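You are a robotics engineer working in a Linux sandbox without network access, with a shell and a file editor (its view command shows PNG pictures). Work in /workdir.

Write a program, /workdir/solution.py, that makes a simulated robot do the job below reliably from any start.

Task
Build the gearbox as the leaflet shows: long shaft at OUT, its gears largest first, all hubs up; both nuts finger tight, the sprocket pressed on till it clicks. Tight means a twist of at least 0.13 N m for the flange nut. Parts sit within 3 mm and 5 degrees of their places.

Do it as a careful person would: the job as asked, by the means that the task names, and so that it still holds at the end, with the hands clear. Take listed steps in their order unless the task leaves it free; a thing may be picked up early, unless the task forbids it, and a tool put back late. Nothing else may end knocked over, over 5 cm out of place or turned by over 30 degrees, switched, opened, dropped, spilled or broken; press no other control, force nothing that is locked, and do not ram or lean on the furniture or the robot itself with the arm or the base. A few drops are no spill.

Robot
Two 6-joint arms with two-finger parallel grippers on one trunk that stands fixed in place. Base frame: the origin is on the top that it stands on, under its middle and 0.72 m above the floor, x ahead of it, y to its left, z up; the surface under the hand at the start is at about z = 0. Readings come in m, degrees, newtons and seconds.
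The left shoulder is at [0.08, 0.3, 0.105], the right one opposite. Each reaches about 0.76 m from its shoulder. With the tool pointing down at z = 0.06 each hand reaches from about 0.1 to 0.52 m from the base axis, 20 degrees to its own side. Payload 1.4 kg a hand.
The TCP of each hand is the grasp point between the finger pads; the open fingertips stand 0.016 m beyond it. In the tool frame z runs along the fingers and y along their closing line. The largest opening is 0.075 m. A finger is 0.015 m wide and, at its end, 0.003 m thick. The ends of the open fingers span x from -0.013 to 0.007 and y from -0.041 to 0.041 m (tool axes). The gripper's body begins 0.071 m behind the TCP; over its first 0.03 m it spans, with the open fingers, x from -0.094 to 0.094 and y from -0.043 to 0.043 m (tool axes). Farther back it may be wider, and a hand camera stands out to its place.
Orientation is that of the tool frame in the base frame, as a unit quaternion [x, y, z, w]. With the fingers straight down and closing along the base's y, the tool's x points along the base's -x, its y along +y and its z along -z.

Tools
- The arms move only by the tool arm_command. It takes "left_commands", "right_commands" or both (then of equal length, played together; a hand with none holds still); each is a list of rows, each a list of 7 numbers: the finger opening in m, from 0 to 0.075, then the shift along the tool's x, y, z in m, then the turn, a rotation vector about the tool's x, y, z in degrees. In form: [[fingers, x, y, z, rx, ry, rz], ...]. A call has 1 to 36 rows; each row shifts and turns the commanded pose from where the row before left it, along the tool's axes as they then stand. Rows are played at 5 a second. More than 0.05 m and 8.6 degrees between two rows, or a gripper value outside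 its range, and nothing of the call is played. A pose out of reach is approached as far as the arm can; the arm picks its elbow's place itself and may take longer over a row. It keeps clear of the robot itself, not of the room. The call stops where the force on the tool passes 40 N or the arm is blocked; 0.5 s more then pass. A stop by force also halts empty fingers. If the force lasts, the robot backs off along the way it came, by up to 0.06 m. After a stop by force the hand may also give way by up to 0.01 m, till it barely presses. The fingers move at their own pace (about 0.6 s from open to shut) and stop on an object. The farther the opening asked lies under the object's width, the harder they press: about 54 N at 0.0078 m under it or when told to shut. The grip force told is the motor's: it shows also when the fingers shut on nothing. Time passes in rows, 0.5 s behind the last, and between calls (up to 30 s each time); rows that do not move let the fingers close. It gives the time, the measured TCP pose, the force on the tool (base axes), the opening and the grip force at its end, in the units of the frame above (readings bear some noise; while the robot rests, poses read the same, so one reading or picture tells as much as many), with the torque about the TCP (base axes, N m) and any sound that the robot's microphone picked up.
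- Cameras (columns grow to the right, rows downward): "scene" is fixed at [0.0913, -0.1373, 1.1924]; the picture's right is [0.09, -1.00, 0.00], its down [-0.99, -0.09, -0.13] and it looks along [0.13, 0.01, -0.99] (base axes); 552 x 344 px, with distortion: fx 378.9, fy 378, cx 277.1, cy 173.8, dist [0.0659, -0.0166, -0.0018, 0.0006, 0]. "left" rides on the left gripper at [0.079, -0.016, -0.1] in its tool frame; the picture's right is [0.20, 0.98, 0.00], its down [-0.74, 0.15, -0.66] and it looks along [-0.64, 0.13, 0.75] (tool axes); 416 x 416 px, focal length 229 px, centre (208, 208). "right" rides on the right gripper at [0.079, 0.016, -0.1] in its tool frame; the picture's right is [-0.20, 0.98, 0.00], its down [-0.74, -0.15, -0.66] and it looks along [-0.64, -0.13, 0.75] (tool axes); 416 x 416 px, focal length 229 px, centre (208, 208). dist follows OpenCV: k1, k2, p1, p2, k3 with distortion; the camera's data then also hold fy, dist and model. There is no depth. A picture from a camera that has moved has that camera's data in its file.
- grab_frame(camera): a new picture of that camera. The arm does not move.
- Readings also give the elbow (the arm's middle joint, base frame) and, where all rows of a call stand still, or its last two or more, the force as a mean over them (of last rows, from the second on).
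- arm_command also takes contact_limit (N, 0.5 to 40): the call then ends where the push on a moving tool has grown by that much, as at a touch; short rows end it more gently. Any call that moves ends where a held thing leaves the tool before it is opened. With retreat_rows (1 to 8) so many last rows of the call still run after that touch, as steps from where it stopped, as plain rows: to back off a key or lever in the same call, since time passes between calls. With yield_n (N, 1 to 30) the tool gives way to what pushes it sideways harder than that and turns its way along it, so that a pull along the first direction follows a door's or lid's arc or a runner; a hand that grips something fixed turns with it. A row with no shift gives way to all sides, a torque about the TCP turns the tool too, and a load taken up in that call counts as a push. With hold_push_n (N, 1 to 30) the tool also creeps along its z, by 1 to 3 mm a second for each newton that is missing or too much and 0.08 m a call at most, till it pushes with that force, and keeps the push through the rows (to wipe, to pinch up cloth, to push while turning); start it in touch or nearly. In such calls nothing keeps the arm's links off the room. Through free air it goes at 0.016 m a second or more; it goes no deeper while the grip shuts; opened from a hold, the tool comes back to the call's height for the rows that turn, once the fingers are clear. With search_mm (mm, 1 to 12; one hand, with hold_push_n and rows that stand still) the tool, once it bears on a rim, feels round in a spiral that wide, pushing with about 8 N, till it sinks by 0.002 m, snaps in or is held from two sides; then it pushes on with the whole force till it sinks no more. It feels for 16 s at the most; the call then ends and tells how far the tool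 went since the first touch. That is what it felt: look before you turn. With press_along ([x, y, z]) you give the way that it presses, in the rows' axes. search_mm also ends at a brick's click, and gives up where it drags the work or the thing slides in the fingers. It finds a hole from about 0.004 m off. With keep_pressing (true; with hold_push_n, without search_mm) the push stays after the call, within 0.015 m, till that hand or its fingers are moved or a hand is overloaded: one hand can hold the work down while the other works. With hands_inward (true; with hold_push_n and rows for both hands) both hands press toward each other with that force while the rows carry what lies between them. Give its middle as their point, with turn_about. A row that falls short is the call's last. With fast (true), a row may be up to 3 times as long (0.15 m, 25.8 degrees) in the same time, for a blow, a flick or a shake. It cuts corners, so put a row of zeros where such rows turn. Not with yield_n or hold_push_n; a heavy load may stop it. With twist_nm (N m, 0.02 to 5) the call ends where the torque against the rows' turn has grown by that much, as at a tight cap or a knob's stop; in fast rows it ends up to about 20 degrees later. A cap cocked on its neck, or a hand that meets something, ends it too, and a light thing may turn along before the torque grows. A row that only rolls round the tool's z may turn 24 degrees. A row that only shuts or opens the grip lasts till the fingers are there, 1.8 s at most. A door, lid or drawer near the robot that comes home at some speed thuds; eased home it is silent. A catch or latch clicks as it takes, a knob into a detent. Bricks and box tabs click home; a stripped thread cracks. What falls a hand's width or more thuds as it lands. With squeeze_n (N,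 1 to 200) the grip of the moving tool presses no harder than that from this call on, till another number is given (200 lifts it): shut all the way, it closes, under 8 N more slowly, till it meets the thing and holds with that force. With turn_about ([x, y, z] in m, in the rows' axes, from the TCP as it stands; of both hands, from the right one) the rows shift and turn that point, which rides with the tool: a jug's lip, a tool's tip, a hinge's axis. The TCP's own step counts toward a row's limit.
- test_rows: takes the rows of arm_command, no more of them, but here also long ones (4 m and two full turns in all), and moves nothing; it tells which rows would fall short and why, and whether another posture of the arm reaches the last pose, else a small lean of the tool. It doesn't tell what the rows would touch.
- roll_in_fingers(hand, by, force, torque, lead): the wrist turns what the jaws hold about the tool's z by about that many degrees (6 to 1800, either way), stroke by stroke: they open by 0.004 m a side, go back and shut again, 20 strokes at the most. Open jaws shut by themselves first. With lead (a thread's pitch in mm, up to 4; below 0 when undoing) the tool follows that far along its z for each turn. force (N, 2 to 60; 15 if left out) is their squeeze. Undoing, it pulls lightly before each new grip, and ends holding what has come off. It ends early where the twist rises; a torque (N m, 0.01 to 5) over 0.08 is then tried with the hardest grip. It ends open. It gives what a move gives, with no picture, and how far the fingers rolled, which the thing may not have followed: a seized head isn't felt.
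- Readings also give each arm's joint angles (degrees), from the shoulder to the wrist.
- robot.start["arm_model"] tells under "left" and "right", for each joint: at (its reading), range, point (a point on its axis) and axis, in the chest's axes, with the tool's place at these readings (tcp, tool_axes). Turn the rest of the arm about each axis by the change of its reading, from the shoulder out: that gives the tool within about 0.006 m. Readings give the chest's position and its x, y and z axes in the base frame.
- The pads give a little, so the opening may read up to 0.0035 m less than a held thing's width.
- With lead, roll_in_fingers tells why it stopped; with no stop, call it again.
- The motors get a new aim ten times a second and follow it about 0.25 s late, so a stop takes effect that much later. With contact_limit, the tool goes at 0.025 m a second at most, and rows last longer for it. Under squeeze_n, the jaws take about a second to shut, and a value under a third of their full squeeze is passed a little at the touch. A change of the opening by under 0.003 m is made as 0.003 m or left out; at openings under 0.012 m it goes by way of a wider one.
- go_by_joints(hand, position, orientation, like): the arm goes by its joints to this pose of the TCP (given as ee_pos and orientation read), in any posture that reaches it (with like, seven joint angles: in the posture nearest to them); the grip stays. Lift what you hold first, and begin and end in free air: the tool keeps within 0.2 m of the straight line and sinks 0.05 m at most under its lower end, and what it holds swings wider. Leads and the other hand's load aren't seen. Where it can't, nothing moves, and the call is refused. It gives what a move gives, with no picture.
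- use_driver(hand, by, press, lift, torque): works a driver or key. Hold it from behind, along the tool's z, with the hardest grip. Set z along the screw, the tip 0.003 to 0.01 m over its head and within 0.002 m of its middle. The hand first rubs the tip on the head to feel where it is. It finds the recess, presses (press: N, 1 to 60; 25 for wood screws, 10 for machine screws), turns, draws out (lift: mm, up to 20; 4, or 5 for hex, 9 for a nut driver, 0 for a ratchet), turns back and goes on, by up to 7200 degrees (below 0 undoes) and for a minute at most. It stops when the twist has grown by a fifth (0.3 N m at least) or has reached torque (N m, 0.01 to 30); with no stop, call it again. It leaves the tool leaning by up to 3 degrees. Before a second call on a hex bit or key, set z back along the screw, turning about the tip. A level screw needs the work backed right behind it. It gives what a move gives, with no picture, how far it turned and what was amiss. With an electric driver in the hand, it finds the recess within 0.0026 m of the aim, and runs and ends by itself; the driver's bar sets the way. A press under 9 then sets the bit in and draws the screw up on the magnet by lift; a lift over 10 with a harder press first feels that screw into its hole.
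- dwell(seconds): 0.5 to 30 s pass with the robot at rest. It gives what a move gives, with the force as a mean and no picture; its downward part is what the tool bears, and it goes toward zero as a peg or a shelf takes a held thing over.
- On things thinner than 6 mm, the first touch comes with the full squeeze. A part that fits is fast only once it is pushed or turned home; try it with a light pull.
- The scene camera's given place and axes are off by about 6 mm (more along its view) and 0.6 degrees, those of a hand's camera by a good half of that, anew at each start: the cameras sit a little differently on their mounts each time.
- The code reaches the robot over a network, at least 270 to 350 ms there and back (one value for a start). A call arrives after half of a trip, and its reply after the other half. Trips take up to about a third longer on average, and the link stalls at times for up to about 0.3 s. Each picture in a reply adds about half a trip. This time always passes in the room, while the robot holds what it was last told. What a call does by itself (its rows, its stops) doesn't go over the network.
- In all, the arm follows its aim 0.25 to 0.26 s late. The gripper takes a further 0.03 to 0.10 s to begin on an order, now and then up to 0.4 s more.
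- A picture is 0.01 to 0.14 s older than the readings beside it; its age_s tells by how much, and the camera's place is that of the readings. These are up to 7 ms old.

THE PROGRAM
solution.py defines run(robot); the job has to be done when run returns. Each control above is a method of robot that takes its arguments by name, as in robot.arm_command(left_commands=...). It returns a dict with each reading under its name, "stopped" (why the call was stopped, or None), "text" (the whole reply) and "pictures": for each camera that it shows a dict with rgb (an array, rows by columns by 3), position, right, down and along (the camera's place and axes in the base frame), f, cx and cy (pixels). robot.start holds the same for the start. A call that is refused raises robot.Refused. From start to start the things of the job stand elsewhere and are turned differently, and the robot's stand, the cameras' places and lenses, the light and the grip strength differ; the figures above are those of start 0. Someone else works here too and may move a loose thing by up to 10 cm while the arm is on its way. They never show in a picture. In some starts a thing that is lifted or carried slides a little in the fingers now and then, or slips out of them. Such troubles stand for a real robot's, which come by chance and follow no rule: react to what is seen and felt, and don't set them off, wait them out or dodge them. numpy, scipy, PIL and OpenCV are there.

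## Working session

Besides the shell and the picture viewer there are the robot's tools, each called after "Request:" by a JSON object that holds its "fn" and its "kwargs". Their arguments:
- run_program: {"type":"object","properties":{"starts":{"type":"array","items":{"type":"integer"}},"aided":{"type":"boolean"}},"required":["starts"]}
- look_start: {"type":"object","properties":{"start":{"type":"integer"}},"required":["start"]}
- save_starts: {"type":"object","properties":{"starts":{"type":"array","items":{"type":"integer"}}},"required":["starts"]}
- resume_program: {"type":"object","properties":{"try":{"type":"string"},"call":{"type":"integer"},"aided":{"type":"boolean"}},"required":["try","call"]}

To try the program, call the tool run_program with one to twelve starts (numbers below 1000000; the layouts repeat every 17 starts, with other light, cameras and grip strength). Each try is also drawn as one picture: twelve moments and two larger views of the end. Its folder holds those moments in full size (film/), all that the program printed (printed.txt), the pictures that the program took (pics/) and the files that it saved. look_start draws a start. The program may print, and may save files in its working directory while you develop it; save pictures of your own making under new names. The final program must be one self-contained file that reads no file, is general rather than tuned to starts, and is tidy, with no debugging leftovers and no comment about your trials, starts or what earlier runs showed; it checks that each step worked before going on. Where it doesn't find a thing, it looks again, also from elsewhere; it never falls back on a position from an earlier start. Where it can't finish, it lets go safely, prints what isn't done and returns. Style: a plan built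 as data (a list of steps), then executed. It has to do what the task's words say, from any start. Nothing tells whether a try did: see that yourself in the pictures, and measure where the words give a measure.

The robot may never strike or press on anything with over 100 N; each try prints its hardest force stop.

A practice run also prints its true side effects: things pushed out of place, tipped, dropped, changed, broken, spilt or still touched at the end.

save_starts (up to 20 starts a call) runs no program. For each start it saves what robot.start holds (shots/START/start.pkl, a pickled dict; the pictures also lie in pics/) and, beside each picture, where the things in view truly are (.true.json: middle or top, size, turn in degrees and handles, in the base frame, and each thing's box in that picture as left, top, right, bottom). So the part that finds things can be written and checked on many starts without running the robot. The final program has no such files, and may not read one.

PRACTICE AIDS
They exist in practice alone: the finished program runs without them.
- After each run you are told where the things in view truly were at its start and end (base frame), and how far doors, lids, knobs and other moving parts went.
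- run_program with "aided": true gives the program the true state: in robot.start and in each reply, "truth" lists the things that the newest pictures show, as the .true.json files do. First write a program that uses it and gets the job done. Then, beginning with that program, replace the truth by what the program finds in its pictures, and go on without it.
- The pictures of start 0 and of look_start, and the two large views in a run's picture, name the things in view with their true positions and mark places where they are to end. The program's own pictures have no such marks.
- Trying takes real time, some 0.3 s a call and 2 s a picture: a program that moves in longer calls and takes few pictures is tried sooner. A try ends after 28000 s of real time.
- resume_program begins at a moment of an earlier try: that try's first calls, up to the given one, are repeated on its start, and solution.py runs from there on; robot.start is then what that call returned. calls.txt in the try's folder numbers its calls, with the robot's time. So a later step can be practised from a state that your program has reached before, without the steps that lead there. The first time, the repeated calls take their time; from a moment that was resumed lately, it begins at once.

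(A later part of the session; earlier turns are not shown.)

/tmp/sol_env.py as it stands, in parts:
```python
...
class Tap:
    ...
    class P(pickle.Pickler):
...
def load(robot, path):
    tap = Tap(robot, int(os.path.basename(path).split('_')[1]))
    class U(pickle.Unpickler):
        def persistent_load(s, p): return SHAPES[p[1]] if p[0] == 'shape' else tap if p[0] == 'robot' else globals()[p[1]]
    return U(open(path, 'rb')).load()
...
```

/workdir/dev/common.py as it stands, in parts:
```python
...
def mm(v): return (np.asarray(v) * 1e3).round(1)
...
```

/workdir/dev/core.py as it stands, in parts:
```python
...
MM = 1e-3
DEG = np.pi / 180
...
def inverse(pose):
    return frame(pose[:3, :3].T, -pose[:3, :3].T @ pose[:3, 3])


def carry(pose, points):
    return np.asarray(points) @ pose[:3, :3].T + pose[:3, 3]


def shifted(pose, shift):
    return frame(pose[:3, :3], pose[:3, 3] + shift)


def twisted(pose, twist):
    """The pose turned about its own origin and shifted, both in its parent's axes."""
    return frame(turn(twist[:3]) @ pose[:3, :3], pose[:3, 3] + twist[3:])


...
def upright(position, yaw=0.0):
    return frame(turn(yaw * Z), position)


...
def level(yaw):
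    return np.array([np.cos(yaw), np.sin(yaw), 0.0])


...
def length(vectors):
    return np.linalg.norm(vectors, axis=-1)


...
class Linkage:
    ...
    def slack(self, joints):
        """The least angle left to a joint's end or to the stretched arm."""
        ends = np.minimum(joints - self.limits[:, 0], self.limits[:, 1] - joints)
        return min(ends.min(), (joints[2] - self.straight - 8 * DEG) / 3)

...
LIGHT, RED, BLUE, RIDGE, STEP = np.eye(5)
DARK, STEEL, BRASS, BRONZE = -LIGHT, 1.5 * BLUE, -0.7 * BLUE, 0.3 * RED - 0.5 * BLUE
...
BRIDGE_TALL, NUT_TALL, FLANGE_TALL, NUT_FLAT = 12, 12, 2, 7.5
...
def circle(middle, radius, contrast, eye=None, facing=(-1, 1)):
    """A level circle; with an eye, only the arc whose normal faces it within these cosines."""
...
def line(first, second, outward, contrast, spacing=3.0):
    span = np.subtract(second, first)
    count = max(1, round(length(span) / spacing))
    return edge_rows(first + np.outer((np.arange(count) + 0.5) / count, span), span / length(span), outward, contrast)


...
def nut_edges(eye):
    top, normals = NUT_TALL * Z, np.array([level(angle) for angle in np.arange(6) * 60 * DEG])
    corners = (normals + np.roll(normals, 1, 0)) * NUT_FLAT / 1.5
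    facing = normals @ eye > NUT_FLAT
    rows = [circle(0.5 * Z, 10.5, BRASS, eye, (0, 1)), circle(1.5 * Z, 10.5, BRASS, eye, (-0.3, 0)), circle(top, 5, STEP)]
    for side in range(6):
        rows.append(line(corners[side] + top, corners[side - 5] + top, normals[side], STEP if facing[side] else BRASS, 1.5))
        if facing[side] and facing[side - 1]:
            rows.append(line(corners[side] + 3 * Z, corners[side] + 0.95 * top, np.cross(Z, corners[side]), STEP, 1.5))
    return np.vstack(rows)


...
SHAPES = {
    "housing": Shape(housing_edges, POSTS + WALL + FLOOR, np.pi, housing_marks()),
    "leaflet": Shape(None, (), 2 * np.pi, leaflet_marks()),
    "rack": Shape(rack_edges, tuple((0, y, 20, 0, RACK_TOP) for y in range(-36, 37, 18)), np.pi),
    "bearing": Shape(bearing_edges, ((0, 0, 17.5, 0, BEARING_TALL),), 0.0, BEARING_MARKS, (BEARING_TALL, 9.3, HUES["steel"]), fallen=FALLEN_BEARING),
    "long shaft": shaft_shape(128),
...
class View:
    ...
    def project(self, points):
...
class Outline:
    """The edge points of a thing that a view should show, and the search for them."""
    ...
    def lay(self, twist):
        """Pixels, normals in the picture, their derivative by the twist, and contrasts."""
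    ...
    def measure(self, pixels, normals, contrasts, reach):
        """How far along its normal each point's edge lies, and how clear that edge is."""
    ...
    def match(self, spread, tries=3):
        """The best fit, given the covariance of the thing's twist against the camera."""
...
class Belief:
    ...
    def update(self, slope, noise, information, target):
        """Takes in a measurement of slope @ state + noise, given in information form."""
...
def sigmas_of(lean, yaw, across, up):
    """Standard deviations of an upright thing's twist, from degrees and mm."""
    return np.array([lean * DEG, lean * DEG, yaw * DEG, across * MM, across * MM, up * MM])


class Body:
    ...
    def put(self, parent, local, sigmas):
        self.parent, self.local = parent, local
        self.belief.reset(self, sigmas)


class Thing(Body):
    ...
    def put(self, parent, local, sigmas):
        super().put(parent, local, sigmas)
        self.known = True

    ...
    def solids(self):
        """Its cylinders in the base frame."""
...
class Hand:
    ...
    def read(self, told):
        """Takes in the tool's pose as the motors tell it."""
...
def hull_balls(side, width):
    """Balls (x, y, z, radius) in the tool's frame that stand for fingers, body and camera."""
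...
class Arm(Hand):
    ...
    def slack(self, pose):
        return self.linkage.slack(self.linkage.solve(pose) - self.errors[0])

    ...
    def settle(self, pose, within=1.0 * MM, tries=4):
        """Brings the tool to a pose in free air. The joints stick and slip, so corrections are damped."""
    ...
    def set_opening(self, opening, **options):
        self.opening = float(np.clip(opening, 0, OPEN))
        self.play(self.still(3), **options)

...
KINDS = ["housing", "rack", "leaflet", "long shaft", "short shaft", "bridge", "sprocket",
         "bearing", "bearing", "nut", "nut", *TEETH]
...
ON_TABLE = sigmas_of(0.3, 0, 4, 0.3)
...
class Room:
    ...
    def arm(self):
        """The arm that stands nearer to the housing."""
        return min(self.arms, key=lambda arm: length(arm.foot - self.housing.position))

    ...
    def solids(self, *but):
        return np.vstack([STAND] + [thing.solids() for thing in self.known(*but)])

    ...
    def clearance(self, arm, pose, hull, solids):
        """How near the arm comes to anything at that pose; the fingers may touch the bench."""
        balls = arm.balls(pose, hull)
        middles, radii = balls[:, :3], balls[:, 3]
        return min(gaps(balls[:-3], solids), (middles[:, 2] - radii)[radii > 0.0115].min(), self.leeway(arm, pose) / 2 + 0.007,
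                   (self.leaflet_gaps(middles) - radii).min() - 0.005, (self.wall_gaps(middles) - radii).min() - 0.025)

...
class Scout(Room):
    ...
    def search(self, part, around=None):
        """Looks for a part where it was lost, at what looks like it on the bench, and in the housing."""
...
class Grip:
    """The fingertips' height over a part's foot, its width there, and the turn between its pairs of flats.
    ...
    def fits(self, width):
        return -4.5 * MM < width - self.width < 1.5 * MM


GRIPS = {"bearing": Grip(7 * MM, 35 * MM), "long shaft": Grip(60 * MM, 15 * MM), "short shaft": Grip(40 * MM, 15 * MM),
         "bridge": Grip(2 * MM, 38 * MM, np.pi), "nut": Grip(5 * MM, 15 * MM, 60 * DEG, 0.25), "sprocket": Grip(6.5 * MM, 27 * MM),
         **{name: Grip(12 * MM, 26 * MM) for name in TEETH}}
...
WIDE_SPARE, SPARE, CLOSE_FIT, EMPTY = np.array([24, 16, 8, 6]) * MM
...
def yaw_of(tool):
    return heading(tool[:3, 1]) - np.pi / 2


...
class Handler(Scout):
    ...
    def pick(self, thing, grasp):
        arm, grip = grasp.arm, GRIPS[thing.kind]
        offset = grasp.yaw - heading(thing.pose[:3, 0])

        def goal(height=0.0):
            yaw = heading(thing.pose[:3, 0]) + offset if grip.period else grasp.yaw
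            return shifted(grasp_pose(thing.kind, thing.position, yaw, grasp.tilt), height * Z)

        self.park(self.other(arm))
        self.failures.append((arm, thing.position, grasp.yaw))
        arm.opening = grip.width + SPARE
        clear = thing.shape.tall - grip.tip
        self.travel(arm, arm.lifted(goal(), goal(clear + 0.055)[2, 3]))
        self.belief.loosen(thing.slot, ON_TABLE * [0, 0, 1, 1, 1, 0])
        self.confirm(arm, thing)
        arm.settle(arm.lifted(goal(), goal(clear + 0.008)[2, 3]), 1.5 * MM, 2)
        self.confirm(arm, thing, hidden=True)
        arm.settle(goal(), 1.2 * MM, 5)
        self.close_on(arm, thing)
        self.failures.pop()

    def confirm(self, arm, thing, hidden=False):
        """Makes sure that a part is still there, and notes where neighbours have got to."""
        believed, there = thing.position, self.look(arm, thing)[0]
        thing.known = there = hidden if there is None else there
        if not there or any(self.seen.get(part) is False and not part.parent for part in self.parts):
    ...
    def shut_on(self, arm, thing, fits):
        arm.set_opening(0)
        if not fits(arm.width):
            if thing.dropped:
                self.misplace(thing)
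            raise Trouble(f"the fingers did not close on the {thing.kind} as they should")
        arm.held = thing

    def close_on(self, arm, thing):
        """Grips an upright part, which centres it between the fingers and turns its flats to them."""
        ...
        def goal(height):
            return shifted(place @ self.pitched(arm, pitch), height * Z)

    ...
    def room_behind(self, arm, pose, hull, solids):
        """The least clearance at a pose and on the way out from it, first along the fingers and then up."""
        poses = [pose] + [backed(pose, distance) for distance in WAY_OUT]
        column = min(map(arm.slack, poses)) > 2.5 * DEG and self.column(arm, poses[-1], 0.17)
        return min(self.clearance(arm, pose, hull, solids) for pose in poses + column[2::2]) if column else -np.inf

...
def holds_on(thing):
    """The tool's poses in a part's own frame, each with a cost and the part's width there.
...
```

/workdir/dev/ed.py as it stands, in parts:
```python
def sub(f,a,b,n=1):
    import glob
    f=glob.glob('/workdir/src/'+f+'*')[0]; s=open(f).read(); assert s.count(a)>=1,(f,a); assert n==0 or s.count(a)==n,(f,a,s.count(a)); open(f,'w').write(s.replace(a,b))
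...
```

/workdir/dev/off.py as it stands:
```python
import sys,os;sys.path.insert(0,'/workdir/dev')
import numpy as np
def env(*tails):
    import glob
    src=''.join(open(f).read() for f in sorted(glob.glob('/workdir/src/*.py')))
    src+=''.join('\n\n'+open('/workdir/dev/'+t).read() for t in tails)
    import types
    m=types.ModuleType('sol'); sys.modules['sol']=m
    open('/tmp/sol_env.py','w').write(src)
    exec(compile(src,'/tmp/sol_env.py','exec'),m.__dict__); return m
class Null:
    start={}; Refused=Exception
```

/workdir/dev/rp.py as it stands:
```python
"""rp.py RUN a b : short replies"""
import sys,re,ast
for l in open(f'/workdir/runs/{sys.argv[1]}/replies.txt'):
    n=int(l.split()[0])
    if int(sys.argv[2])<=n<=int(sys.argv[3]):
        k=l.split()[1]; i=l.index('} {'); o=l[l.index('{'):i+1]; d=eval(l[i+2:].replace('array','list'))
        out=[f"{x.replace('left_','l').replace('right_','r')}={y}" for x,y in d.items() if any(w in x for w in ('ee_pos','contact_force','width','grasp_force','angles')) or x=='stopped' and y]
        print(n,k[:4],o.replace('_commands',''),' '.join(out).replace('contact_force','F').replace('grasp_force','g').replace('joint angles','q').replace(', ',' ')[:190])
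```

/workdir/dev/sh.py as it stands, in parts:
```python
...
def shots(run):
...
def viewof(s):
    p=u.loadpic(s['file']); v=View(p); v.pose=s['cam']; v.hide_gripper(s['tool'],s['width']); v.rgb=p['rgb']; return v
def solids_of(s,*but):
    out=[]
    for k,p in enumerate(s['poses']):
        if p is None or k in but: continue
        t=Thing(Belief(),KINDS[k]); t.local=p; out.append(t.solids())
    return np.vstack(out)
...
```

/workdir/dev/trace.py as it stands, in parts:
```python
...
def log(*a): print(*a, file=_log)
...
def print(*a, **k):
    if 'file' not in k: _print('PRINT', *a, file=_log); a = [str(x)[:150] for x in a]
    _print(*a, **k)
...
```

```bash
cd /workdir/dev; cat > t36.py <<'E'
from sh import *
import re
for run in sys.argv[1:]:
    S=shots(run); L=open(f'/workdir/runs/{run}/log.txt').read().split('\n'); prev=[]
    for l in L:
        m=re.match(r'\s+\d+ look ([lr])(\d+) \[',l)
        if m: prev.append(int(m[2]))
        if 'close_on' in l and 'PRINT' not in l and len(prev)>1:
            out=[]
            for i in prev[-2:]:
                s=S[i-1]; k=s['seen'][1][0]; v=viewof(s); sh_=SHAPES[KINDS[k]]
                m=Outline(v,sh_,s['poses'][k],solids_of(s,k)).match(np.diag(sigmas_of(.3,3*bool(sh_.period),5,8)**2))
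                if m is None: out.append('none'); continue
                C=np.linalg.inv(m.information+np.diag(sigmas_of(.3,3,5,8)**-2))
                out.append(f"dz {m.twist[5]*1e3:5.1f}±{np.sqrt(C[5,5])*1e3:.1f} sh {m.share:.2f} n{m.count:3d}")
            if KINDS[k] in ('nut','bearing','sprocket') or '!!' in l: print(run[4:],i,s['side'][0],KINDS[k][:8].ljust(8),*out,'FAIL' if '!!' in l else re.search(r'w [\d.]+ tilt \d+',l)[0],[KINDS[a][:3]+str(b)[0] for a,b in s['seen'] if b is not None and a!=k])
E
python t36.py 025_start40 025_start49 025_start41 025_start36 | cut -c1-170
```

```text
start40 26 l bearing  dz  -0.1±0.5 sh 0.86 n 89 dz  -0.2±0.3 sh 0.90 n 89 w 33.3 tilt 40 []
start40 33 l bearing  dz  -0.1±0.5 sh 0.88 n 88 dz  -0.2±0.3 sh 0.95 n 89 w 33.6 tilt 40 []
start40 36 l bearing  dz   0.1±0.8 sh 0.90 n 90 dz   0.2±0.6 sh 0.85 n 90 w 33.9 tilt 0 ['smaT', 'larT']
start40 128 l nut      dz  -7.0±1.4 sh 0.83 n 75 dz  -2.9±1.0 sh 0.70 n 81 w 14.0 tilt 15 ['houF']
start40 141 l nut      dz  -2.3±1.3 sh 0.78 n 81 dz  -0.7±0.9 sh 0.73 n 81 FAIL []
start40 143 l nut      dz  -1.3±1.3 sh 0.73 n 81 dz  -0.2±0.9 sh 0.79 n 75 FAIL []
start40 145 r nut      dz  -4.0±1.6 sh 0.85 n 77 dz  -1.7±1.0 sh 0.82 n 82 w 14.3 tilt 0 []
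start40 148 l nut      dz  -4.3±1.5 sh 0.72 n 81 dz  -0.6±0.9 sh 0.74 n 81 FAIL []
start40 150 l nut      dz  -1.0±1.7 sh 0.61 n 82 dz  -0.5±0.8 sh 0.82 n 80 FAIL []
start40 152 l nut      dz  -5.5±1.5 sh 0.79 n 76 dz   0.0±1.0 sh 0.76 n 74 FAIL ['houT']
start40 154 r nut      dz  -1.7±1.5 sh 0.82 n 83 dz  -1.1±1.0 sh 0.85 n 82 w 14.0 tilt 0 ['houT']
start40 157 l nut      dz  -3.3±1.5 sh 0.68 n 81 dz  -0.5±0.9 sh 0.75 n 81 FAIL []
start40 159 l nut      dz   1.2±1.6 sh 0.56 n 75 dz   0.3±0.9 sh 0.71 n 75 FAIL []
start40 161 l nut      dz  -4.3±1.5 sh 0.81 n 75 dz   0.9±1.0 sh 0.72 n 74 FAIL ['houT']
start49 25 l bearing  dz   0.8±0.8 sh 0.93 n 90 dz   0.5±0.5 sh 0.86 n 90 w 33.4 tilt 0 ['smaT']
start49 32 l bearing  dz  -0.3±0.8 sh 0.94 n 89 dz   0.3±0.5 sh 0.90 n 90 w 33.4 tilt 5 ['racT', 'lonT']
start49 115 l nut      dz  -4.2±1.4 sh 0.78 n 82 dz  -1.0±0.9 sh 0.70 n 80 w 14.1 tilt 15 ['houT']
start49 128 r nut      dz  -7.2±1.7 sh 0.76 n 83 dz  -6.5±1.1 sh 0.69 n 81 w 14.1 tilt 0 ['sprT']
start49 131 l nut      dz  -4.0±1.5 sh 0.79 n 81 dz  -1.2±0.9 sh 0.77 n 81 FAIL ['houT']
start49 133 l nut      dz  -1.8±1.4 sh 0.82 n 82 dz  -1.1±0.9 sh 0.72 n 80 FAIL ['houF', 'smaT', 'smaF']
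start49 135 l nut      dz  -5.1±1.3 sh 0.75 n 82 dz  -0.5±0.8 sh 0.80 n 80 FAIL ['houT']
start49 137 l nut      dz  -3.3±1.3 sh 0.81 n 81 dz  -1.2±0.8 sh 0.83 n 81 FAIL ['houF']
start49 139 r nut      dz  -4.5±1.7 sh 0.85 n 83 dz  -3.1±1.0 sh 0.83 n 82 FAIL ['houT']
start49 141 r nut      dz  -6.4±1.6 sh 0.62 n 82 dz  -1.7±1.0 sh 0.64 n 80 w 16.0 tilt 10 ['houT']
start49 144 l nut      dz  -4.8±1.4 sh 0.68 n 76 dz  -0.9±1.0 sh 0.63 n 80 FAIL ['houF']
start49 146 l nut      dz  -4.1±1.6 sh 0.59 n 82 dz  -1.3±0.9 sh 0.69 n 75 FAIL []
start49 148 r nut      dz  -3.1±1.7 sh 0.88 n 83 dz  -0.8±0.9 sh 0.79 n 81 FAIL []
start41 27 l bearing  dz   0.6±0.5 sh 0.95 n 90 dz   0.3±0.3 sh 0.93 n 90 FAIL ['racT', 'shoT']
start41 29 l bearing  dz   0.0±0.5 sh 0.95 n 89 dz  -0.1±0.3 sh 0.94 n 89 FAIL []
start41 31 l bearing  dz   0.1±0.5 sh 0.94 n 89 dz  -0.0±0.4 sh 0.94 n 89 w 33.2 tilt 25 ['racT', 'shoT']
start41 34 r bearing  dz   0.3±0.8 sh 0.89 n 90 dz   0.2±0.5 sh 0.88 n 90 w 33.6 tilt 0 ['racT', 'shoT', 'smaT', 'larT', 'larT']
start41 40 l bearing  dz  -0.3±0.6 sh 0.96 n 90 dz  -0.1±0.4 sh 0.92 n 90 w 33.6 tilt 0 []
start41 43 r bearing  dz   0.4±0.8 sh 0.92 n 89 dz   0.6±0.5 sh 0.88 n 90 w 33.2 tilt 0 ['racT', 'shoT', 'smaT', 'larT', 'larT']
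start41 118 r nut      dz  -2.9±2.3 sh 0.61 n 91 dz  -3.1±1.4 sh 0.63 n 91 w 14.0 tilt 24 []
start41 121 r nut      dz  -5.7±1.4 sh 0.76 n 81 dz  -3.0±0.9 sh 0.67 n 80 w 14.0 tilt 15 ['houT']
start41 135 r nut      dz  -3.5±1.3 sh 0.71 n 81 dz  -2.8±0.8 sh 0.76 n 80 w 14.0 tilt 20 ['houT', 'smaT', 'smaF']
start41 147 r sprocket dz  -0.0±0.5 sh 0.71 n 91 dz  -0.2±0.4 sh 0.73 n 84 w 26.4 tilt 20 []
start36 22 l bearing  dz   0.3±0.8 sh 0.90 n 90 dz   0.2±0.5 sh 0.87 n 90 w 33.6 tilt 0 []
start36 29 l bearing  dz  -0.0±0.4 sh 0.88 n 89 dz  -0.3±0.3 sh 0.88 n 89 w 33.6 tilt 45 []
start36 32 l bearing  dz   1.2±0.8 sh 0.90 n 90 dz   0.9±0.5 sh 0.88 n 90 w 33.3 tilt 0 ['racT', 'shoT', 'larT']
start36 122 l nut      dz  -3.4±1.6 sh 0.77 n 81 dz  -4.3±1.1 sh 0.63 n 81 w 14.0 tilt 15 ['houF', 'racT']
start36 137 r nut      dz  -7.3±1.6 sh 0.75 n 82 dz  -2.0±0.9 sh 0.78 n 81 w 14.0 tilt 5 []
start36 140 l nut      dz  -4.4±1.6 sh 0.69 n 82 dz   0.2±0.9 sh 0.74 n 80 FAIL []
start36 142 l nut      dz  -3.7±1.6 sh 0.78 n 82 dz  -1.3±0.9 sh 0.75 n 80 w 14.0 tilt 15 ['houT', 'sprT', 'larT', 'smaF', 'larT']
start36 158 l sprocket dz   0.3±0.5 sh 0.73 n 85 dz   0.0±0.4 sh 0.67 n 77 w 26.9 tilt 25 []
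```

```bash
cd /workdir; ls runs/021_start17 | head -20 | tr '\n' ' '; echo; grep -h -E "close_on.*bearing|push.*|press|lies_home|^==" runs/021_start17/log.txt | head -30 | cut -c1-150; cd dev; python sh.py 4 32 6 025_start49:128:10 025_start49:128:10:n 025_start49:128:9 025_start49:128:9:n 025_start40:141:9 025_start40:141:9:n 025_start40:141:10 025_start40:141:10:n 2>&1 | tail -1
```

```text
calls.txt film film.png log.txt pics printed.txt replies.txt shots.pkl solution.py state_51_0.pkl 
== bearing on the OUT side 167.7 call 51
  59 close_on right bearing w 33.7 tilt 0 yaw 75 at [139.8 -90.4   0.6]
  74 push aim 18.5 got [  0.4  -0.6 -37.6   2.7 -24.8  26. ] F [2.2 0.4 3.2]
  75 push aim 17.5 got [  0.4  -0.6 -37.3   2.7 -25.1  25.9] F [ 1.  -0.1  2.7]
  76 push aim 17.5 got [  0.4  -0.7 -37.4   2.6 -25.6  25.9] F [2.1 0.2 2.6]
  91 push aim 18.5 got [  0.1  -0.3 -37.7   1.2 -24.2  26.2] F [2.  0.6 3.9]
  92 push aim 17.5 got [  0.2  -0.5 -37.6   1.2 -24.7  26.1] F [ 1.7 -0.3  3.4]
  93 push aim 17.5 got [  0.3  -0.1 -37.6  -0.1 -24.4  24.9] F [ 1.9 -0.3  4. ]
  97 push aim 18.5 got [  0.6  -0.2 -37.7   1.  -23.7  26.1] F [1.1 0.5 3.5]
  98 push aim 17.5 got [  0.2  -0.5 -37.6   1.4 -24.9  26.2] F [1.1 0.1 4. ]
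  99 push aim 17.5 got [  0.4  -0.  -37.7   0.2 -24.5  25.2] F [ 1.7 -1.1  3.5]
  129 close_on right bearing w 33.7 tilt 0 yaw -60 at [ 359.5 -402.     0.1]
  144 push aim 18.5 got [ -0.1  -0.1 -22.4  -0.5 -24.7  24.5] F [ 1.8 -0.1  2. ]
  145 push aim 17.5 got [ -0.2  -0.4 -22.3  -0.2 -25.   24.4] F [1.3 0.5 2.1]
  146 push aim 17.5 got [  0.1  -0.3 -22.4  -0.1 -24.9  24.4] F [1.9 0.5 1.7]
  155 push aim 18.5 got [ -0.   -0.2 -22.4  -0.9 -25.2  25. ] F [0.9 0.1 2.3]
  156 push aim 17.5 got [ -0.2  -0.2 -22.3  -0.9 -25.4  24.9] F [1.7 0.8 2.9]
  157 push aim 17.5 got [  0.   -0.3 -22.4  -1.  -25.2  24.9] F [1.8 0.  3.4]
  161 push aim 18.5 got [  0.2  -0.3 -22.4  -0.5 -25.2  24.9] F [1.8 0.6 2.7]
  162 push aim 17.5 got [  0.   -0.4 -22.3  -0.1 -25.2  24.7] F [2.6 0.9 3.4]
  163 push aim 17.5 got [  0.2  -0.3 -22.5  -0.2 -24.9  24.8] F [1.5 0.8 2.7]
  184 close_on right bearing w 33.3 tilt 0 yaw -60 at [ 360.9 -401.7    0.2]
  197 push aim 18.4 got [  0.1  -0.4  -7.5  -0.4 -24.8  23.6] F [2.  1.4 3.1]
  198 push aim 17.4 got [  0.2  -0.4  -7.5  -0.3 -24.5  23.6] F [1.6 1.2 3. ]
  199 push aim 17.4 got [  0.5  -0.3  -7.6  -0.4 -24.3  23.7] F [1.6 1.  3.1]
  213 push aim 18.4 got [  0.2  -0.1  -7.3  -0.7 -25.   23.8] F [1.  0.8 2.9]
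  214 push aim 17.4 got [  0.1  -0.3  -7.5  -0.6 -25.3  23.7] F [ 1.2 -0.1  3.5]
  215 push aim 17.4 got [  0.2   0.3  -7.6  -0.4 -24.4  24. ] F [ 1.3 -0.4  4.3]
  229 push aim 18.4 got [  0.2  -0.7  -7.3   2.5 -23.7  26.4] F [2.1 0.  3.1]
  230 push aim 17.4 got [  0.4  -0.6  -7.2   2.6 -23.8  26.3] F [1.7 0.  4.8]
```

```bash
cd /workdir/dev; cat > t37.py <<'E'
from sh import *
import re
from scipy.optimize import least_squares
def mk(p):
    fr,fr2,flat,flat2,top_,hole,z1=p
    def edges(eye):
        top, normals = top_ * Z, np.array([level(angle) for angle in np.arange(6) * 60 * DEG])
        c = (normals + np.roll(normals, 1, 0)) / 1.5
        facing = normals @ eye > NUT_FLAT
        rows = [circle(z1 * Z, fr, BRASS, eye, (0, 1)), circle(1.5 * Z, fr2, BRASS, eye, (-0.3, 0)), circle(top, hole, STEP)]
        for side in range(6):
            corners=c*(flat if facing[side] else flat2)
            rows.append(line(corners[side] + top, corners[side - 5] + top, normals[side], STEP if facing[side] else BRASS, 1.5))
            if facing[side] and facing[side - 1]:
                rows.append(line(corners[side] + 3 * Z, corners[side] + 0.95 * top, np.cross(Z, corners[side]), STEP, 1.5))
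        return np.vstack(rows)
    return replace(SHAPES['nut'],edges=edges)
D=[]
for d in sorted(glob.glob('/workdir/runs/02[15]_*')+glob.glob('/workdir/runs/019_*')):
    run=os.path.basename(d)
    try: S=shots(run)
    except Exception: continue
    L=open(f'{d}/log.txt').read().split('\n'); prev=[]; done=set()
    for l in L:
        m=re.match(r'\s+\d+ look ([lr])(\d+) \[',l)
        if m: prev.append(int(m[2]))
        if 'close_on' in l and 'PRINT' not in l and len(prev)>1 and '!!' not in l:
            s=S[prev[-2]-1]; k=s['seen'][1][0]
            if KINDS[k]=='nut' and s['poses'][k][2,3]<.01: D.append((run,viewof(s),s['poses'][k],solids_of(s,k)))
print(len(D))
def dz(p):
    sh_=mk(p); o=[]
    for run,v,pose,sol in D:
        m=Outline(v,sh_,pose,sol).match(np.diag(sigmas_of(.3,3,5,12)**2)); o.append((m.twist[5]*1e3,m.share))
    o=np.array(o); return np.median(o[:,0]).round(2),o[:,0].std().round(2),o[:,1].mean().round(3)
def res(p):
    sh_=mk(p); G={}
    for run,v,pose,sol in D:
        O=Outline(v,sh_,pose,sol); m=O.match(np.diag(sigmas_of(.1,3,5,.1)**2)); P=twisted(pose,m.twist)
        px,n,der,con=O.lay(m.twist); off,cl=O.measure(px,n,con,1.5)
        rows=sh_.rows(carry(inverse(P),v.eye)); pp=v.project(carry(P,rows[:,:3])); idx=[np.argmin(length(pp-q)) for q in px]; rows=rows[idx]
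        r=length(rows[:,:2])*1e3; z=rows[:,2]*1e3; sc=length(P[:3,3]-v.eye)/229*1e3
        fac=(rows[:,6:9]*(carry(inverse(P),v.eye)-rows[:,:3])).sum(1)>0
        for a,b,f,o,c,cc in zip(r,z,fac,off,cl,con):
            g='flN' if b<1 else 'flF' if b<2 else ('hole'+'FN'[int(f)]) if a<6 else 'vert' if b<11 else 'hexN' if cc[4] else 'hexF'
            if c>.3: G.setdefault(g,[]).append(o*sc)
    return {g:(np.median(x).round(2),np.std(x).round(2),len(x)) for g,x in sorted(G.items())}
for p in eval(sys.argv[1]): print(p,dz(p),str(res(p)).replace('np.float64',''))
E
python t37.py "[(10.5,10.5,7.5,7.5,12,5,.5)]"
```

```text
31
(10.5, 10.5, 7.5, 7.5, 12, 5, 0.5) (np.float64(-2.07), np.float64(2.36), np.float64(0.799)) {'flF': ((-0.28), (0.28), 171), 'flN': ((-0.45), (0.36), 364), 'hexF': ((-0.03), (0.32), 531), 'hexN': ((0.21), (0.29), 418), 'holeF': ((-0.16), (0.18), 252), 'holeN': ((-0.27), (0.22), 236), 'vert': ((-0.01), (0.31), 323)}
```

```bash
cd /workdir/dev; python t37.py "[(10.1,10.2,7.6,7.5,12,4.8,.5),(10,10,7.5,7.5,12,4.75,.5),(10,10,7.5,7.4,11.7,4.75,.5),(10,10,7.5,7.4,12,4.75,1.)]"; grep -h '"flange nut"' -A12 ../shots/0/pics/*scene*.true.json 2>/dev/null | tr -d ' \n' | cut -c1-300
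```

```text
31
(10.1, 10.2, 7.6, 7.5, 12, 4.8, 0.5) (np.float64(0.55), np.float64(2.34), np.float64(0.842)) {'flF': ((0.01), (0.31), 169), 'flN': ((-0.04), (0.38), 366), 'hexF': ((-0.02), (0.33), 533), 'hexN': ((0.08), (0.27), 423), 'holeF': ((0.04), (0.2), 251), 'holeN': ((-0.08), (0.2), 239), 'vert': ((-0.02), (0.29), 335)}
(10, 10, 7.5, 7.5, 12, 4.75, 0.5) (np.float64(1.63), np.float64(2.5), np.float64(0.834)) {'flF': ((0.21), (0.28), 163), 'flN': ((0.01), (0.35), 359), 'hexF': ((0.01), (0.32), 533), 'hexN': ((0.14), (0.27), 419), 'holeF': ((0.1), (0.2), 249), 'holeN': ((-0.07), (0.21), 240), 'vert': ((-0.0), (0.33), 335)}
(10, 10, 7.5, 7.4, 11.7, 4.75, 0.5) (np.float64(2.7), np.float64(2.33), np.float64(0.838)) {'flF': ((0.19), (0.27), 163), 'flN': ((0.1), (0.4), 361), 'hexF': ((0.11), (0.31), 524), 'hexN': ((0.16), (0.28), 418), 'holeF': ((0.1), (0.2), 253), 'holeN': ((-0.04), (0.2), 237), 'vert': ((-0.01), (0.32), 270)}
(10, 10, 7.5, 7.4, 12, 4.75, 1.0) (np.float64(2.74), np.float64(2.35), np.float64(0.839)) {'flF': ((0.15), (0.39), 522), 'hexF': ((0.09), (0.29), 520), 'hexN': ((0.15), (0.27), 418), 'holeF': ((0.1), (0.18), 251), 'holeN': ((-0.05), (0.21), 238), 'vert': ((-0.0), (0.31), 332)}
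{"time_s":0.0,"things":[{"name":"ballbearing","centre":[0.138,-0.089,0.006],"size":[0.035,0.035,0.011],"yaw":146.0,"tilt":0,"foot_top_z":[0.0,0.011],"box":[259,206,270,217]},{"name":"shortinputshaft","centre":[0.51,-0.012,0.059],"size":[0.024,0.024,0.106],"yaw":-90.0,"tilt":0,"foot_top_z":[0.006,0.1
```

```bash
cd /workdir; cat dev/ed.py | head -20; awk '/== bearing on the IN/{f=1} f' runs/025_start43/log.txt | head -22 | cut -c1-200; echo; awk '/== bearing on the IN/{f=1} f' runs/025_start36/log.txt | head -12 | cut -c1-200;  head -60 runs/025_start43/log.txt | grep -E "adopt.*bearing" | cut -c1-200
```

```text
def sub(f,a,b,n=1):
    import glob
    f=glob.glob('/workdir/src/'+f+'*')[0]; s=open(f).read(); assert s.count(a)>=1,(f,a); assert n==0 or s.count(a)==n,(f,a,s.count(a)); open(f,'w').write(s.replace(a,b))
def cut(f,a,b,new):
    """replaces from a up to (not including) b"""
    import glob
    f=glob.glob('/workdir/src/'+f+'*')[0]; s=open(f).read(); assert s.count(a)==1,(f,a,s.count(a)); i=s.index(a); j=s.index(b,i+1) if b else len(s); open(f,'w').write(s[:i]+new+s[j:])
== bearing on the IN side 280.0 call 97
  97 slide_attitude None
  97 slide_attitude [814.9 258.9  -0.1] -> [665.6 316.6  -0.1] [-24.  60.  90.   0.]
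  100 look l33 [True] bearing [  0.1   0.2  43.9 219.2 394.5   0. ] at [818.5 260.3  -0.1] true [823. 235.] z[ 0. 11.] tilt 0 yaw -177.0
  102 look l34 [True] bearing [  0.    0.2  43.9 219.  394.2   0. ] at [818.1 260.2  -0.1] true [823. 235.] z[ 0. 11.] tilt 0 yaw -177.0
  104 look l35 [True] bearing [  0.    0.1  43.9 219.1 393.9  -0. ] at [817.9 260.   -0.2] true [823. 235.] z[ 0. 11.] tilt 0 yaw -177.0
  108 look l36 [False] bearing [  0.    0.   43.9  70.5 329.    0.1] at [665.6 316.6  -0.1] true [820. 235.] z[ 0. 11.] tilt 0 yaw -178.0
PRINT bearing on the IN side: the bearing is not where it was
  115 look l37 [] 
  115 adopt bearing True [816.  257.1]
  115 inspect bearing at [665.6 316.6  -0.1] -> True fallen False lean 0 [815.  257.4   5.5] true [820. 235.] z[ 0. 11.] tilt 0 yaw -178.0
  115 slide_attitude None
  115 slide_attitude None
  115 slide_attitude [815.  257.4  -0. ] -> [660.1 383.9  -0. ] [-24.  60.  90.   0.]
  117 look l38 [True] bearing [  0.1   0.1  44.  218.  389.2   0.2] at [813.9 257.1   0. ] true [820. 235.] z[ 0. 11.] tilt 0 yaw -178.0
  121 look l39 [True] bearing [  0.    0.1  44.  217.7 388.5   0.2] at [813.1 256.8  -0. ] true [820. 235.] z[ 0. 11.] tilt 0 yaw -178.0
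  125 look l40 [True] bearing [  0.1   0.1  44.  216.8 390.3   0.2] at [814.  258.2   0. ] true [820. 235.] z[ 0. 11.] tilt 0 yaw -178.0
  129 look l41 [False] bearing [  0.    0.   44.   18.8 373.8   0.2] at [660.1 383.9  -0. ] true [820. 237.] z[ 0. 11.] tilt 0 yaw -178.0
PRINT bearing on the IN side: the bearing is not where it was
  136 look l42 [] 
  136 adopt small yellow gear True [452.4 346.6]
  136 adopt long shaft True [590.4 172.6]

== bearing on the IN side 225.9 call 80
  82 look l28 [True] bearing [  0.2   0.    0.1 259.  250.    0.1] at [651.8 407.3  -0. ] true [653. 410.] z[ 0. 11.] tilt 0 yaw 166.0
  84 look l29 [True] bearing [  0.2  -0.    0.1 259.2 249.3   0.1] at [652.  406.7  -0. ] true [653. 410.] z[ 0. 11.] tilt 0 yaw 166.0
  88 close_on left bearing w 33.6 tilt 45 yaw -30 at [652.2 407.2  -0. ]
  90 look l30 [True] bearing [  0.3   1.   59.8 -13.3 298.   18.6] at [379.6 455.9  18.5] true [382. 457.] z[18. 29.] tilt 0 yaw -136.0
  93 put_down [380. 460.   0.] yaw 30 pitch 0 tilt 46
  96 look l31 [True] bearing [  0.   -0.1  60.4  -9.3 305.1   0.3] at [383.3 463.    0.2] true [385. 464.] z[ 0. 11.] tilt 0 yaw -135.0
  99 look l32 [True] bearing [  0.   -0.2  60.3  -9.4 304.9   0.5] at [383.2 462.8   0.3] true [385. 464.] z[ 0. 11.] tilt 0 yaw -135.0
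  101 close_on left bearing w 33.3 tilt 0 yaw 30 at [383.4 462.5   0.3]
  103 look l33 [True] bearing [ 0.8 -1.4 -6.6 -0.2 27.4 43.4] at [391.9 185.3  43.3] true [394. 187.] z[43. 54.] tilt 1 yaw 157.0
  107 look l34 [True] bearing [ 0.1 -0.2 -7.4 -1.3 25.4 27.9] at [390.9 183.2  27.8] true [393. 185.] z[27. 39.] tilt 1 yaw 156.0
  111 look l35 [True] bearing [ 0.  -0.1 -7.2  1.5 25.7 29.2] at [393.7 183.4  29.1] true [396. 186.] z[28. 40.] tilt 1 yaw 156.0
  28 adopt bearing True [679.2 363. ]
  28 adopt bearing True [811.2 253. ]
  53 adopt bearing True [814.2 259.6]
```

```bash
cd /workdir; python dev/rp.py 025_start43 98 108; python dev/rp.py 025_start43 125 128; cd dev; python sh.py 3 110 2 025_start43:35:8 025_start43:35:7  025_start43:40:n:8 2>&1 | tail -1; grep -E "^10[5-7] " ../runs/025_start43/replies.txt | cut -c1-100
```

```text
98 arm_ {'left': 29} lee_pos=[0.8039 0.2383 0.0971] lF=[-11.4 0.1 -1.3] lwidth=0.0 lg=37.8 lq=[1.8 70.1 0.0 35.8 8.3 63.0 -105.7]
99 arm_ {'left': 2} lee_pos=[0.8052 0.2427 0.097] lF=[-3.5 0.0 0.7] lwidth=0.0 lg=36.9 lq=[1.5 70.9 0.0 34.1 9.6 63.0 -106.2]
100 grab {'camera': 'left'} 
101 arm_ {'left': 5} lee_pos=[0.808 0.2455 0.0614] lF=[-2.4 0.1 0.4] lwidth=0.0 lg=37.2 lq=[1.4 74.2 0.0 35.1 5.9 63.4 -106.4]
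102 grab {'camera': 'left'} 
103 arm_ {'left': 3} lee_pos=[0.8077 0.2456 0.0466] lF=[-3.5 0.5 0.6] lwidth=0.0 lg=37.1 lq=[1.3 75.0 0.0 36.9 3.2 63.4 -106.4]
104 grab {'camera': 'left'} 
105 arm_ {'left': 12} lee_pos=[0.8118 0.2439 0.0368] lF=[-36.0 0.4 3.5] lwidth=0.0 lg=36.9 lq=[1.4 80.2 0.0 26.9 10.0 63.1 -107.5]
106 arm_ {'left': 36} lee_pos=[0.6558 0.3014 0.0567] lF=[0.1 0.2 -1.4] lwidth=0.0 lg=37.6 lq=[-3.9 36.5 0.0 103.8 -20.1 62.7 -107.2]
107 arm_ {'left': 4} lee_pos=[0.656 0.3011 0.0838] lF=[0.0 0.8 -1.0] lwidth=0.0 lg=37.4 lq=[-3.8 33.3 0.0 102.0 -15.0 62.8 -107.2]
108 grab {'camera': 'left'} 
125 grab {'camera': 'left'} 
126 arm_ {'left': 12} lee_pos=[0.808 0.2445 0.039] lF=[-3.0 -0.9 1.2] lwidth=0.0 lg=36.2 lq=[1.5 78.8 0.0 27.8 12.0 63.7 -106.6]
127 arm_ {'left': 36} lee_pos=[0.6544 0.3682 0.0272] lF=[2.7 0.3 -0.2] lwidth=0.0 lg=36.5 lq=[-10.2 41.0 0.0 104.3 -25.1 62.8 -107.2]
128 arm_ {'left': 10} lee_pos=[0.6534 0.3709 0.0861] lF=[0.0 0.0 -0.2] lwidth=0.0 lg=36.4 lq=[-10.4 33.3 0.0 101.2 -14.0 63.1 -107.0]
105 arm_command {'left_commands': 12} {'stopped': None, 't': 304.6, 'left_ee_pos': [0.8118, 0.2439, 
106 arm_command {'left_commands': 36} {'stopped': None, 't': 312.8, 'left_ee_pos': [0.6558, 0.3014, 
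107 arm_command {'left_commands': 4} {'stopped': None, 't': 314.4, 'left_ee_pos': [0.656, 0.3011, 0.
```

View /workdir/v/b.png

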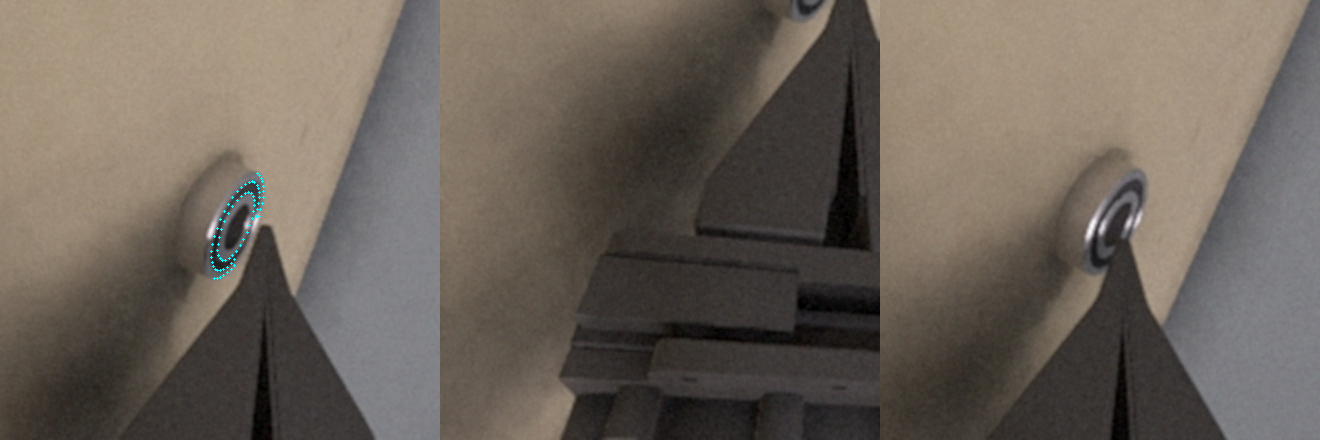

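```bash
cd /workdir; python - <<'E'
import json,numpy as np
L=json.load(open('dev/layouts.json'))
print(type(L), str(L)[:300])
E
cat dev/fake.py | head -70
```

```text
<class 'dict'> {'0': [{'name': 'ball bearing', 'centre': [0.138, -0.089, 0.006], 'yaw': 146.0, 'foot_top_z': [0.0, 0.011]}, {'name': 'short input shaft', 'centre': [0.51, -0.012, 0.059], 'yaw': -90.0, 'foot_top_z': [0.006, 0.112]}, {'name': 'ball bearing', 'centre': [0.554, 0.088, 0.006], 'yaw': -179.0, 'foot_top_
"""kinematic stand-in for the robot: checks the planner on all layouts"""
from off import *
import u, time, hp
os.makedirs('/tmp/fk',exist_ok=True); os.chdir('/tmp/fk'); M=env('common.py'); globals().update({k:v for k,v in vars(M).items() if not k.startswith('__')})
class Fake:
    Refused=RuntimeError
    def __init__(s,i):
        s.start=u.start(i); s.t=0; s.n=0; s.truth=hp.LAY[str(i)]
        s.L={k:Linkage(s.start,k) for k in SIDES}
        s.P={k:frame(Rotation.from_quat(s.start[k+'_orientation']).as_matrix(),s.start[k+'_ee_pos']) for k in SIDES}
    def arm_command(s,**a):
        side='left' if 'left_commands' in a else 'right'; rows=a[side+'_commands']; stop=None
        for r in rows:
            p=s.P[side]@frame(turn(np.array(r[4:])*DEG),r[1:4]); s.t+=.2
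            if s.L[side].slack(s.L[side].solve(p))<-.5*DEG: stop='out of reach %s'%(s.L[side].solve(p)/DEG).round(); break
            s.P[side]=p
        s.t+=.9; s.n+=1; p=s.P[side]
        return {'stopped':stop,side+'_width':rows[-1][0] or s.w,side+'_orientation':Rotation.from_matrix(p[:3,:3]).as_quat(),side+'_ee_pos':p[:3,3],side+'_contact_force':[0,0,0],side+'_torque':[0,0,0],'heard':'click'}
def setup(i,seed):
    rb=Fake(i); rb.w=0; room=Job(rb); by_truth(room,rb.truth); rng=np.random.default_rng(seed)
    for a in room.arms:
        if seed: a.errors[0]=rng.normal(0,2.8,6)*DEG; a.correct(np.zeros(24))
        room.draw_in(a,.2); room.choose_rest(a)
    return rb,room
def trial(i,seed):
    rb,room=setup(i,seed); picks=[]
    def look(arm,*th): rb.t+=.4; return [True]*len(th)
    room.look=look; M.log=lambda *a:0; M.rel=M.tr=M.sounds=lambda *a:0
    co=room.close_on
    def close(arm,th): rb.w=GRIPS[th.kind].width; g=room.leeway(arm,arm.pose); picks.append('%s%d'%(arm.side[0],round(np.arctan2(arm.pose[2,0],-arm.pose[2,2])/DEG))+('(%d)'%(g*1e3) if g<.02 else '')); co(arm,th)
    room.close_on=close; sa=room.slide_attitude
    def att(arm,th,end):
        r=sa(arm,th,end)
        if r: picks.append('<%s %s>%s %s>'%(arm.side[0],mm(th.position[:2]).round(),mm(end[:2]).round(),(np.array(r)/[DEG,DEG,DEG,MM]).round()))
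        return r
    room.slide_attitude=att
    out=[]; t0=time.process_time()
    for st in PLAN:
        th=room.choose(st.kind); picks.clear()
        try: st.fit(room,th,st.y,st.z); out.append('+'.join(picks))
        except Trouble as e:
            out.append('[%s %s: %s]'%(st.kind,mm(th.position[:2]),str(e)[-45:]))
            for a in room.arms: a.held=None
            for a in room.arms:
                p=rb.P[a.side]=room.rests[a]; a.read(p); a.aim=p
        th.put(room.housing,upright(np.array([0,st.y,st.z])*MM),sigmas_of(1,1,1,1)); room.fitted.append(th)
    print(i,seed,'t=%d cpu=%d'%(rb.t,time.process_time()-t0),' '.join(out),flush=True)
if __name__=='__main__':
    for i in eval(sys.argv[1]): trial(i,int(sys.argv[2]) and int(sys.argv[2])*100+i)
```

```bash
cd /workdir/dev; python - <<'E'
from ed import *
sub('b_shapes','''corners = (normals + np.roll(normals, 1, 0)) * NUT_FLAT / 1.5''','''corners = (normals + np.roll(normals, 1, 0)) * NUT_FLAT / 1.49''')
sub('b_shapes','''circle(0.5 * Z, 10.5, BRASS, eye, (0, 1)), circle(1.5 * Z, 10.5, BRASS, eye, (-0.3, 0)), circle(top, 5, STEP)''','''circle(0.5 * Z, 10.1, BRASS, eye, (0, 1)), circle(1.5 * Z, 10.2, BRASS, eye, (-0.3, 0)), circle(top, 4.8, STEP)''')
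sub('h_handling','"bearing": Grip(7 * MM','"bearing": Grip(5.5 * MM')
sub('h_handling','"nut": Grip(5 * MM','"nut": Grip(5.5 * MM')
sub('h_handling','''        arm.settle(goal(), 1.2 * MM, 5)
        self.close_on(arm, thing)
''','''        arm.settle(goal(), 1.2 * MM, 5)
        arm.set_opening(0)
        if not grip.fits(arm.width):  # too wide means that the tips met a flange, too narrow that they slid off the top
            thing.local = shifted(thing.local, np.sign(arm.width - grip.width) * 3 * MM * Z)
            arm.set_opening(grip.width + SPARE)
            arm.settle(goal(), MM, 5)
        self.close_on(arm, thing)
''')
sub('h_handling','''        arm.set_opening(0)
        if not fits(arm.width):''','''        if arm.opening:
            arm.set_opening(0)
        if not fits(arm.width):''')
E
cd ..; awk 'NR>1' runs/025_start50/log.txt | grep -v adopt | tail -42 | head -32 | cut -c1-190; grep -B3 -A12 "does not go in" runs/025_start44/log.txt | grep -E "push|look|PRINT" | cut -c1-170
```

```text
  76 look r23 [False] bearing [ -0.    0.  -37.8   0.  -25.   16.5] at [ 401.7 -272.4   16.3] true [ 372. -304.] z[11. 22.] tilt 0 yaw 24.0
  78 look r24 [False] bearing [ -0.    0.  -37.8   0.  -25.   16.5] at [ 401.8 -272.4   16.3] true [ 372. -304.] z[11. 22.] tilt 0 yaw 24.0
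   !! 78 lies_home the bearing is not at its place
PRINT bearing on the OUT side: the bearing is not at its place
  84 look r25 [] 
  86 look r26 [] 
  89 look r27 [] 
  89 inspect bearing at [ 401.8 -272.4   16.3] -> True fallen True lean 1 [ 377.3 -310.7   17.3] true [ 372. -304.] z[11. 22.] tilt 0 yaw 24.0
   !! 89 pick_fallen found no way to take the fallen bearing
PRINT bearing on the OUT side: found no way to take the fallen bearing
  95 look r28 [] 
  97 look r29 [] 
  99 look r30 [] 
  99 inspect bearing at [ 377.3 -310.7   11.8] -> True fallen True lean 1 [ 377.9 -310.3   17.6] true [ 372. -304.] z[11. 22.] tilt 0 yaw 24.0
   !! 99 pick_fallen found no way to take the fallen bearing
PRINT bearing on the OUT side: found no way to take the fallen bearing
  105 look r31 [] 
  107 look r32 [] 
  109 look r33 [] 
  109 inspect bearing at [ 377.9 -310.2   12.1] -> True fallen True lean 1 [ 378. -310.   18.] true [ 372. -304.] z[11. 22.] tilt 0 yaw 24.0
   !! 109 pick_fallen found no way to take the fallen bearing
PRINT bearing on the OUT side: found no way to take the fallen bearing
  115 look r34 [] 
  118 look r35 [] 
  120 look r36 [] 
  120 inspect bearing at [ 378.  -310.    12.5] -> True fallen True lean 0 [ 378.4 -310.2   17.5] true [ 372. -304.] z[11. 22.] tilt 0 yaw 24.0
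   !! 120 pick_fallen found no way to take the fallen bearing
PRINT bearing on the OUT side: found no way to take the fallen bearing
  126 look r37 [] 
  129 look r38 [] 
  131 look r39 [] 
  131 inspect bearing at [ 378.4 -310.2   12. ] -> True fallen True lean 1 [ 378.5 -309.9   17.7] true [ 372. -304.] z[11. 22.] tilt 0 yaw 24.0
  413 look l115 [True, None] small green gear [  0.1   0.2  22.7   2.1 -23.8 145.6] at [407.7 137.1 145.2] true [401. 135.] z[142. 161.] tilt 1 yaw 85.0
  416 look l116 [True, None] small green gear [  0.1  -0.2  22.8   1.3 -23.3 147.2] at [406.9 137.6 146.9] true [401. 136.] z[143. 163.] tilt 1 yaw 85.0
  420 look l117 [True, None] small green gear [  0.1   0.2  22.5  -0.7 -23.1 147.7] at [405.  137.8 147.3] true [399. 136.] z[144. 164.] tilt 1 yaw 85.0
PRINT small green gear on the OUT side: the small green gear does not go in
  425 look l118 [True] small green gear [   0.1   -0.3    0.1 -142.8  -62.    22.6] at [262.8  99.1  22.1] true [257.  95.] z[19. 39.] tilt 1 yaw 63.0
  431 look l119 [True] small green gear [   0.     0.     0.  -138.4  -65.1    0.5] at [267.  96.   0.] true [257.  95.] z[ 0. 19.] tilt 0 yaw 63.0
  434 look l120 [True] small green gear [   0.1    0.1    0.  -138.4  -65.1    0.3] at [267.   96.   -0.1] true [257.  95.] z[ 0. 19.] tilt 0 yaw 63.0
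  438 look l121 [True, None] small green gear [ -2.5  -3.7  22.1  -0.1 -26.  170. ] at [405.4 134.7 169.6] true [394. 134.] z[167. 190.] tilt 4 yaw 84.0
  442 look l122 [True, None] small green gear [  0.9   0.2  22.8   0.9 -24.5 148.2] at [406.4 136.2 147.8] true [397. 135.] z[147. 166.] tilt 0 yaw 84.0
  443 push aim 135.3 got [  0.2   0.8  22.8  -0.3 -25.4 132. ] F [ 1.4 -0.5  1. ]
  445 push aim 87.2 got [ -0.2   0.6  22.7  -1.  -26.   89.8] F [ 0.8 -1.1  4.1]
  449 look l123 [True] small green gear [  0.3   1.7  22.5   0.3 -25.2  88.1] at [405.8 135.6  87.7] true [395. 135.] z[ 88. 107.] tilt 0 yaw 84.0
```

```bash
cd /workdir/dev; cat > st.py <<'E'
"""loads a state of a run offline and puts poses of a picture in"""
from sh import *
import u
M=env('common.py'); globals().update({k:v for k,v in vars(M).items() if not k.startswith('__')})
def state(run,shot=None):
    S=shots(run); n=S[shot-1]['n'] if shot else 1e9
    fs=[f for f in glob.glob(f'/workdir/runs/{run}/state_*') if int(os.path.basename(f).split('_')[1])<=n]
    job=load(Null(),max(fs,key=lambda f:int(os.path.basename(f).split('_')[1])))
    if shot:
        s=S[shot-1]
        for t,p in zip(job.things,s['poses']):
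            t.known=p is not None
            if t.known: t.parent,t.local=None,p
    return job
E
cat > t38.py <<'E'
from st import *
job=state('025_start50',30); th=[t for t in job.parts if t.kind=='bearing' and length(t.position-job.housing.position)<.1 or t.kind=='bearing' and not t.known][0]
th.put(None,upright(np.array([.3779,-.3103,.0121])),ON_TABLE); print(mm((inverse(job.housing.pose)@th.pose)[:3,3]))
arm=job.arm; solids=job.solids(th); R=[]
for cost,hold,width in holds_on(th):
    pose=th.pose@hold
    if pose[2,2]<-.55 and arm.slack(pose)>0:
      for up in (0,3*MM):
        p=shifted(pose,up*Z); hull=hull_balls(arm.side,width+CLOSE_FIT); R.append((job.room_behind(arm,p,hull,solids),job.clearance(arm,p,hull,solids),yaw_of(pose)/DEG,np.arctan2(pose[2,0],-pose[2,2])/DEG,up))
R.sort(reverse=True)
for r in R[:8]: print(np.round(np.array(r)*[1e3,1e3,1,1,1e3],1))
E
python t38.py; python sh.py 3 70 3 025_start50:28:0:n 025_start50:29:0 025_start50:30:0:n
```

```text
[-23.7 -63.9  12.4]
[-1.4 -1.4 90.  20.   3. ]
[  -1.5   -1.5 -255.    16.     3. ]
[-1.5 -1.5 90.  16.   3. ]
[-1.6 -1.6 90.  12.   3. ]
[  -1.6   -1.6 -255.    12.     3. ]
[-1.6 -1.6 90.  12.   0. ]
[  -1.6   -1.6 -255.    12.     0. ]
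[ -1.7  -1.7 -75.  -36.    3. ]
```

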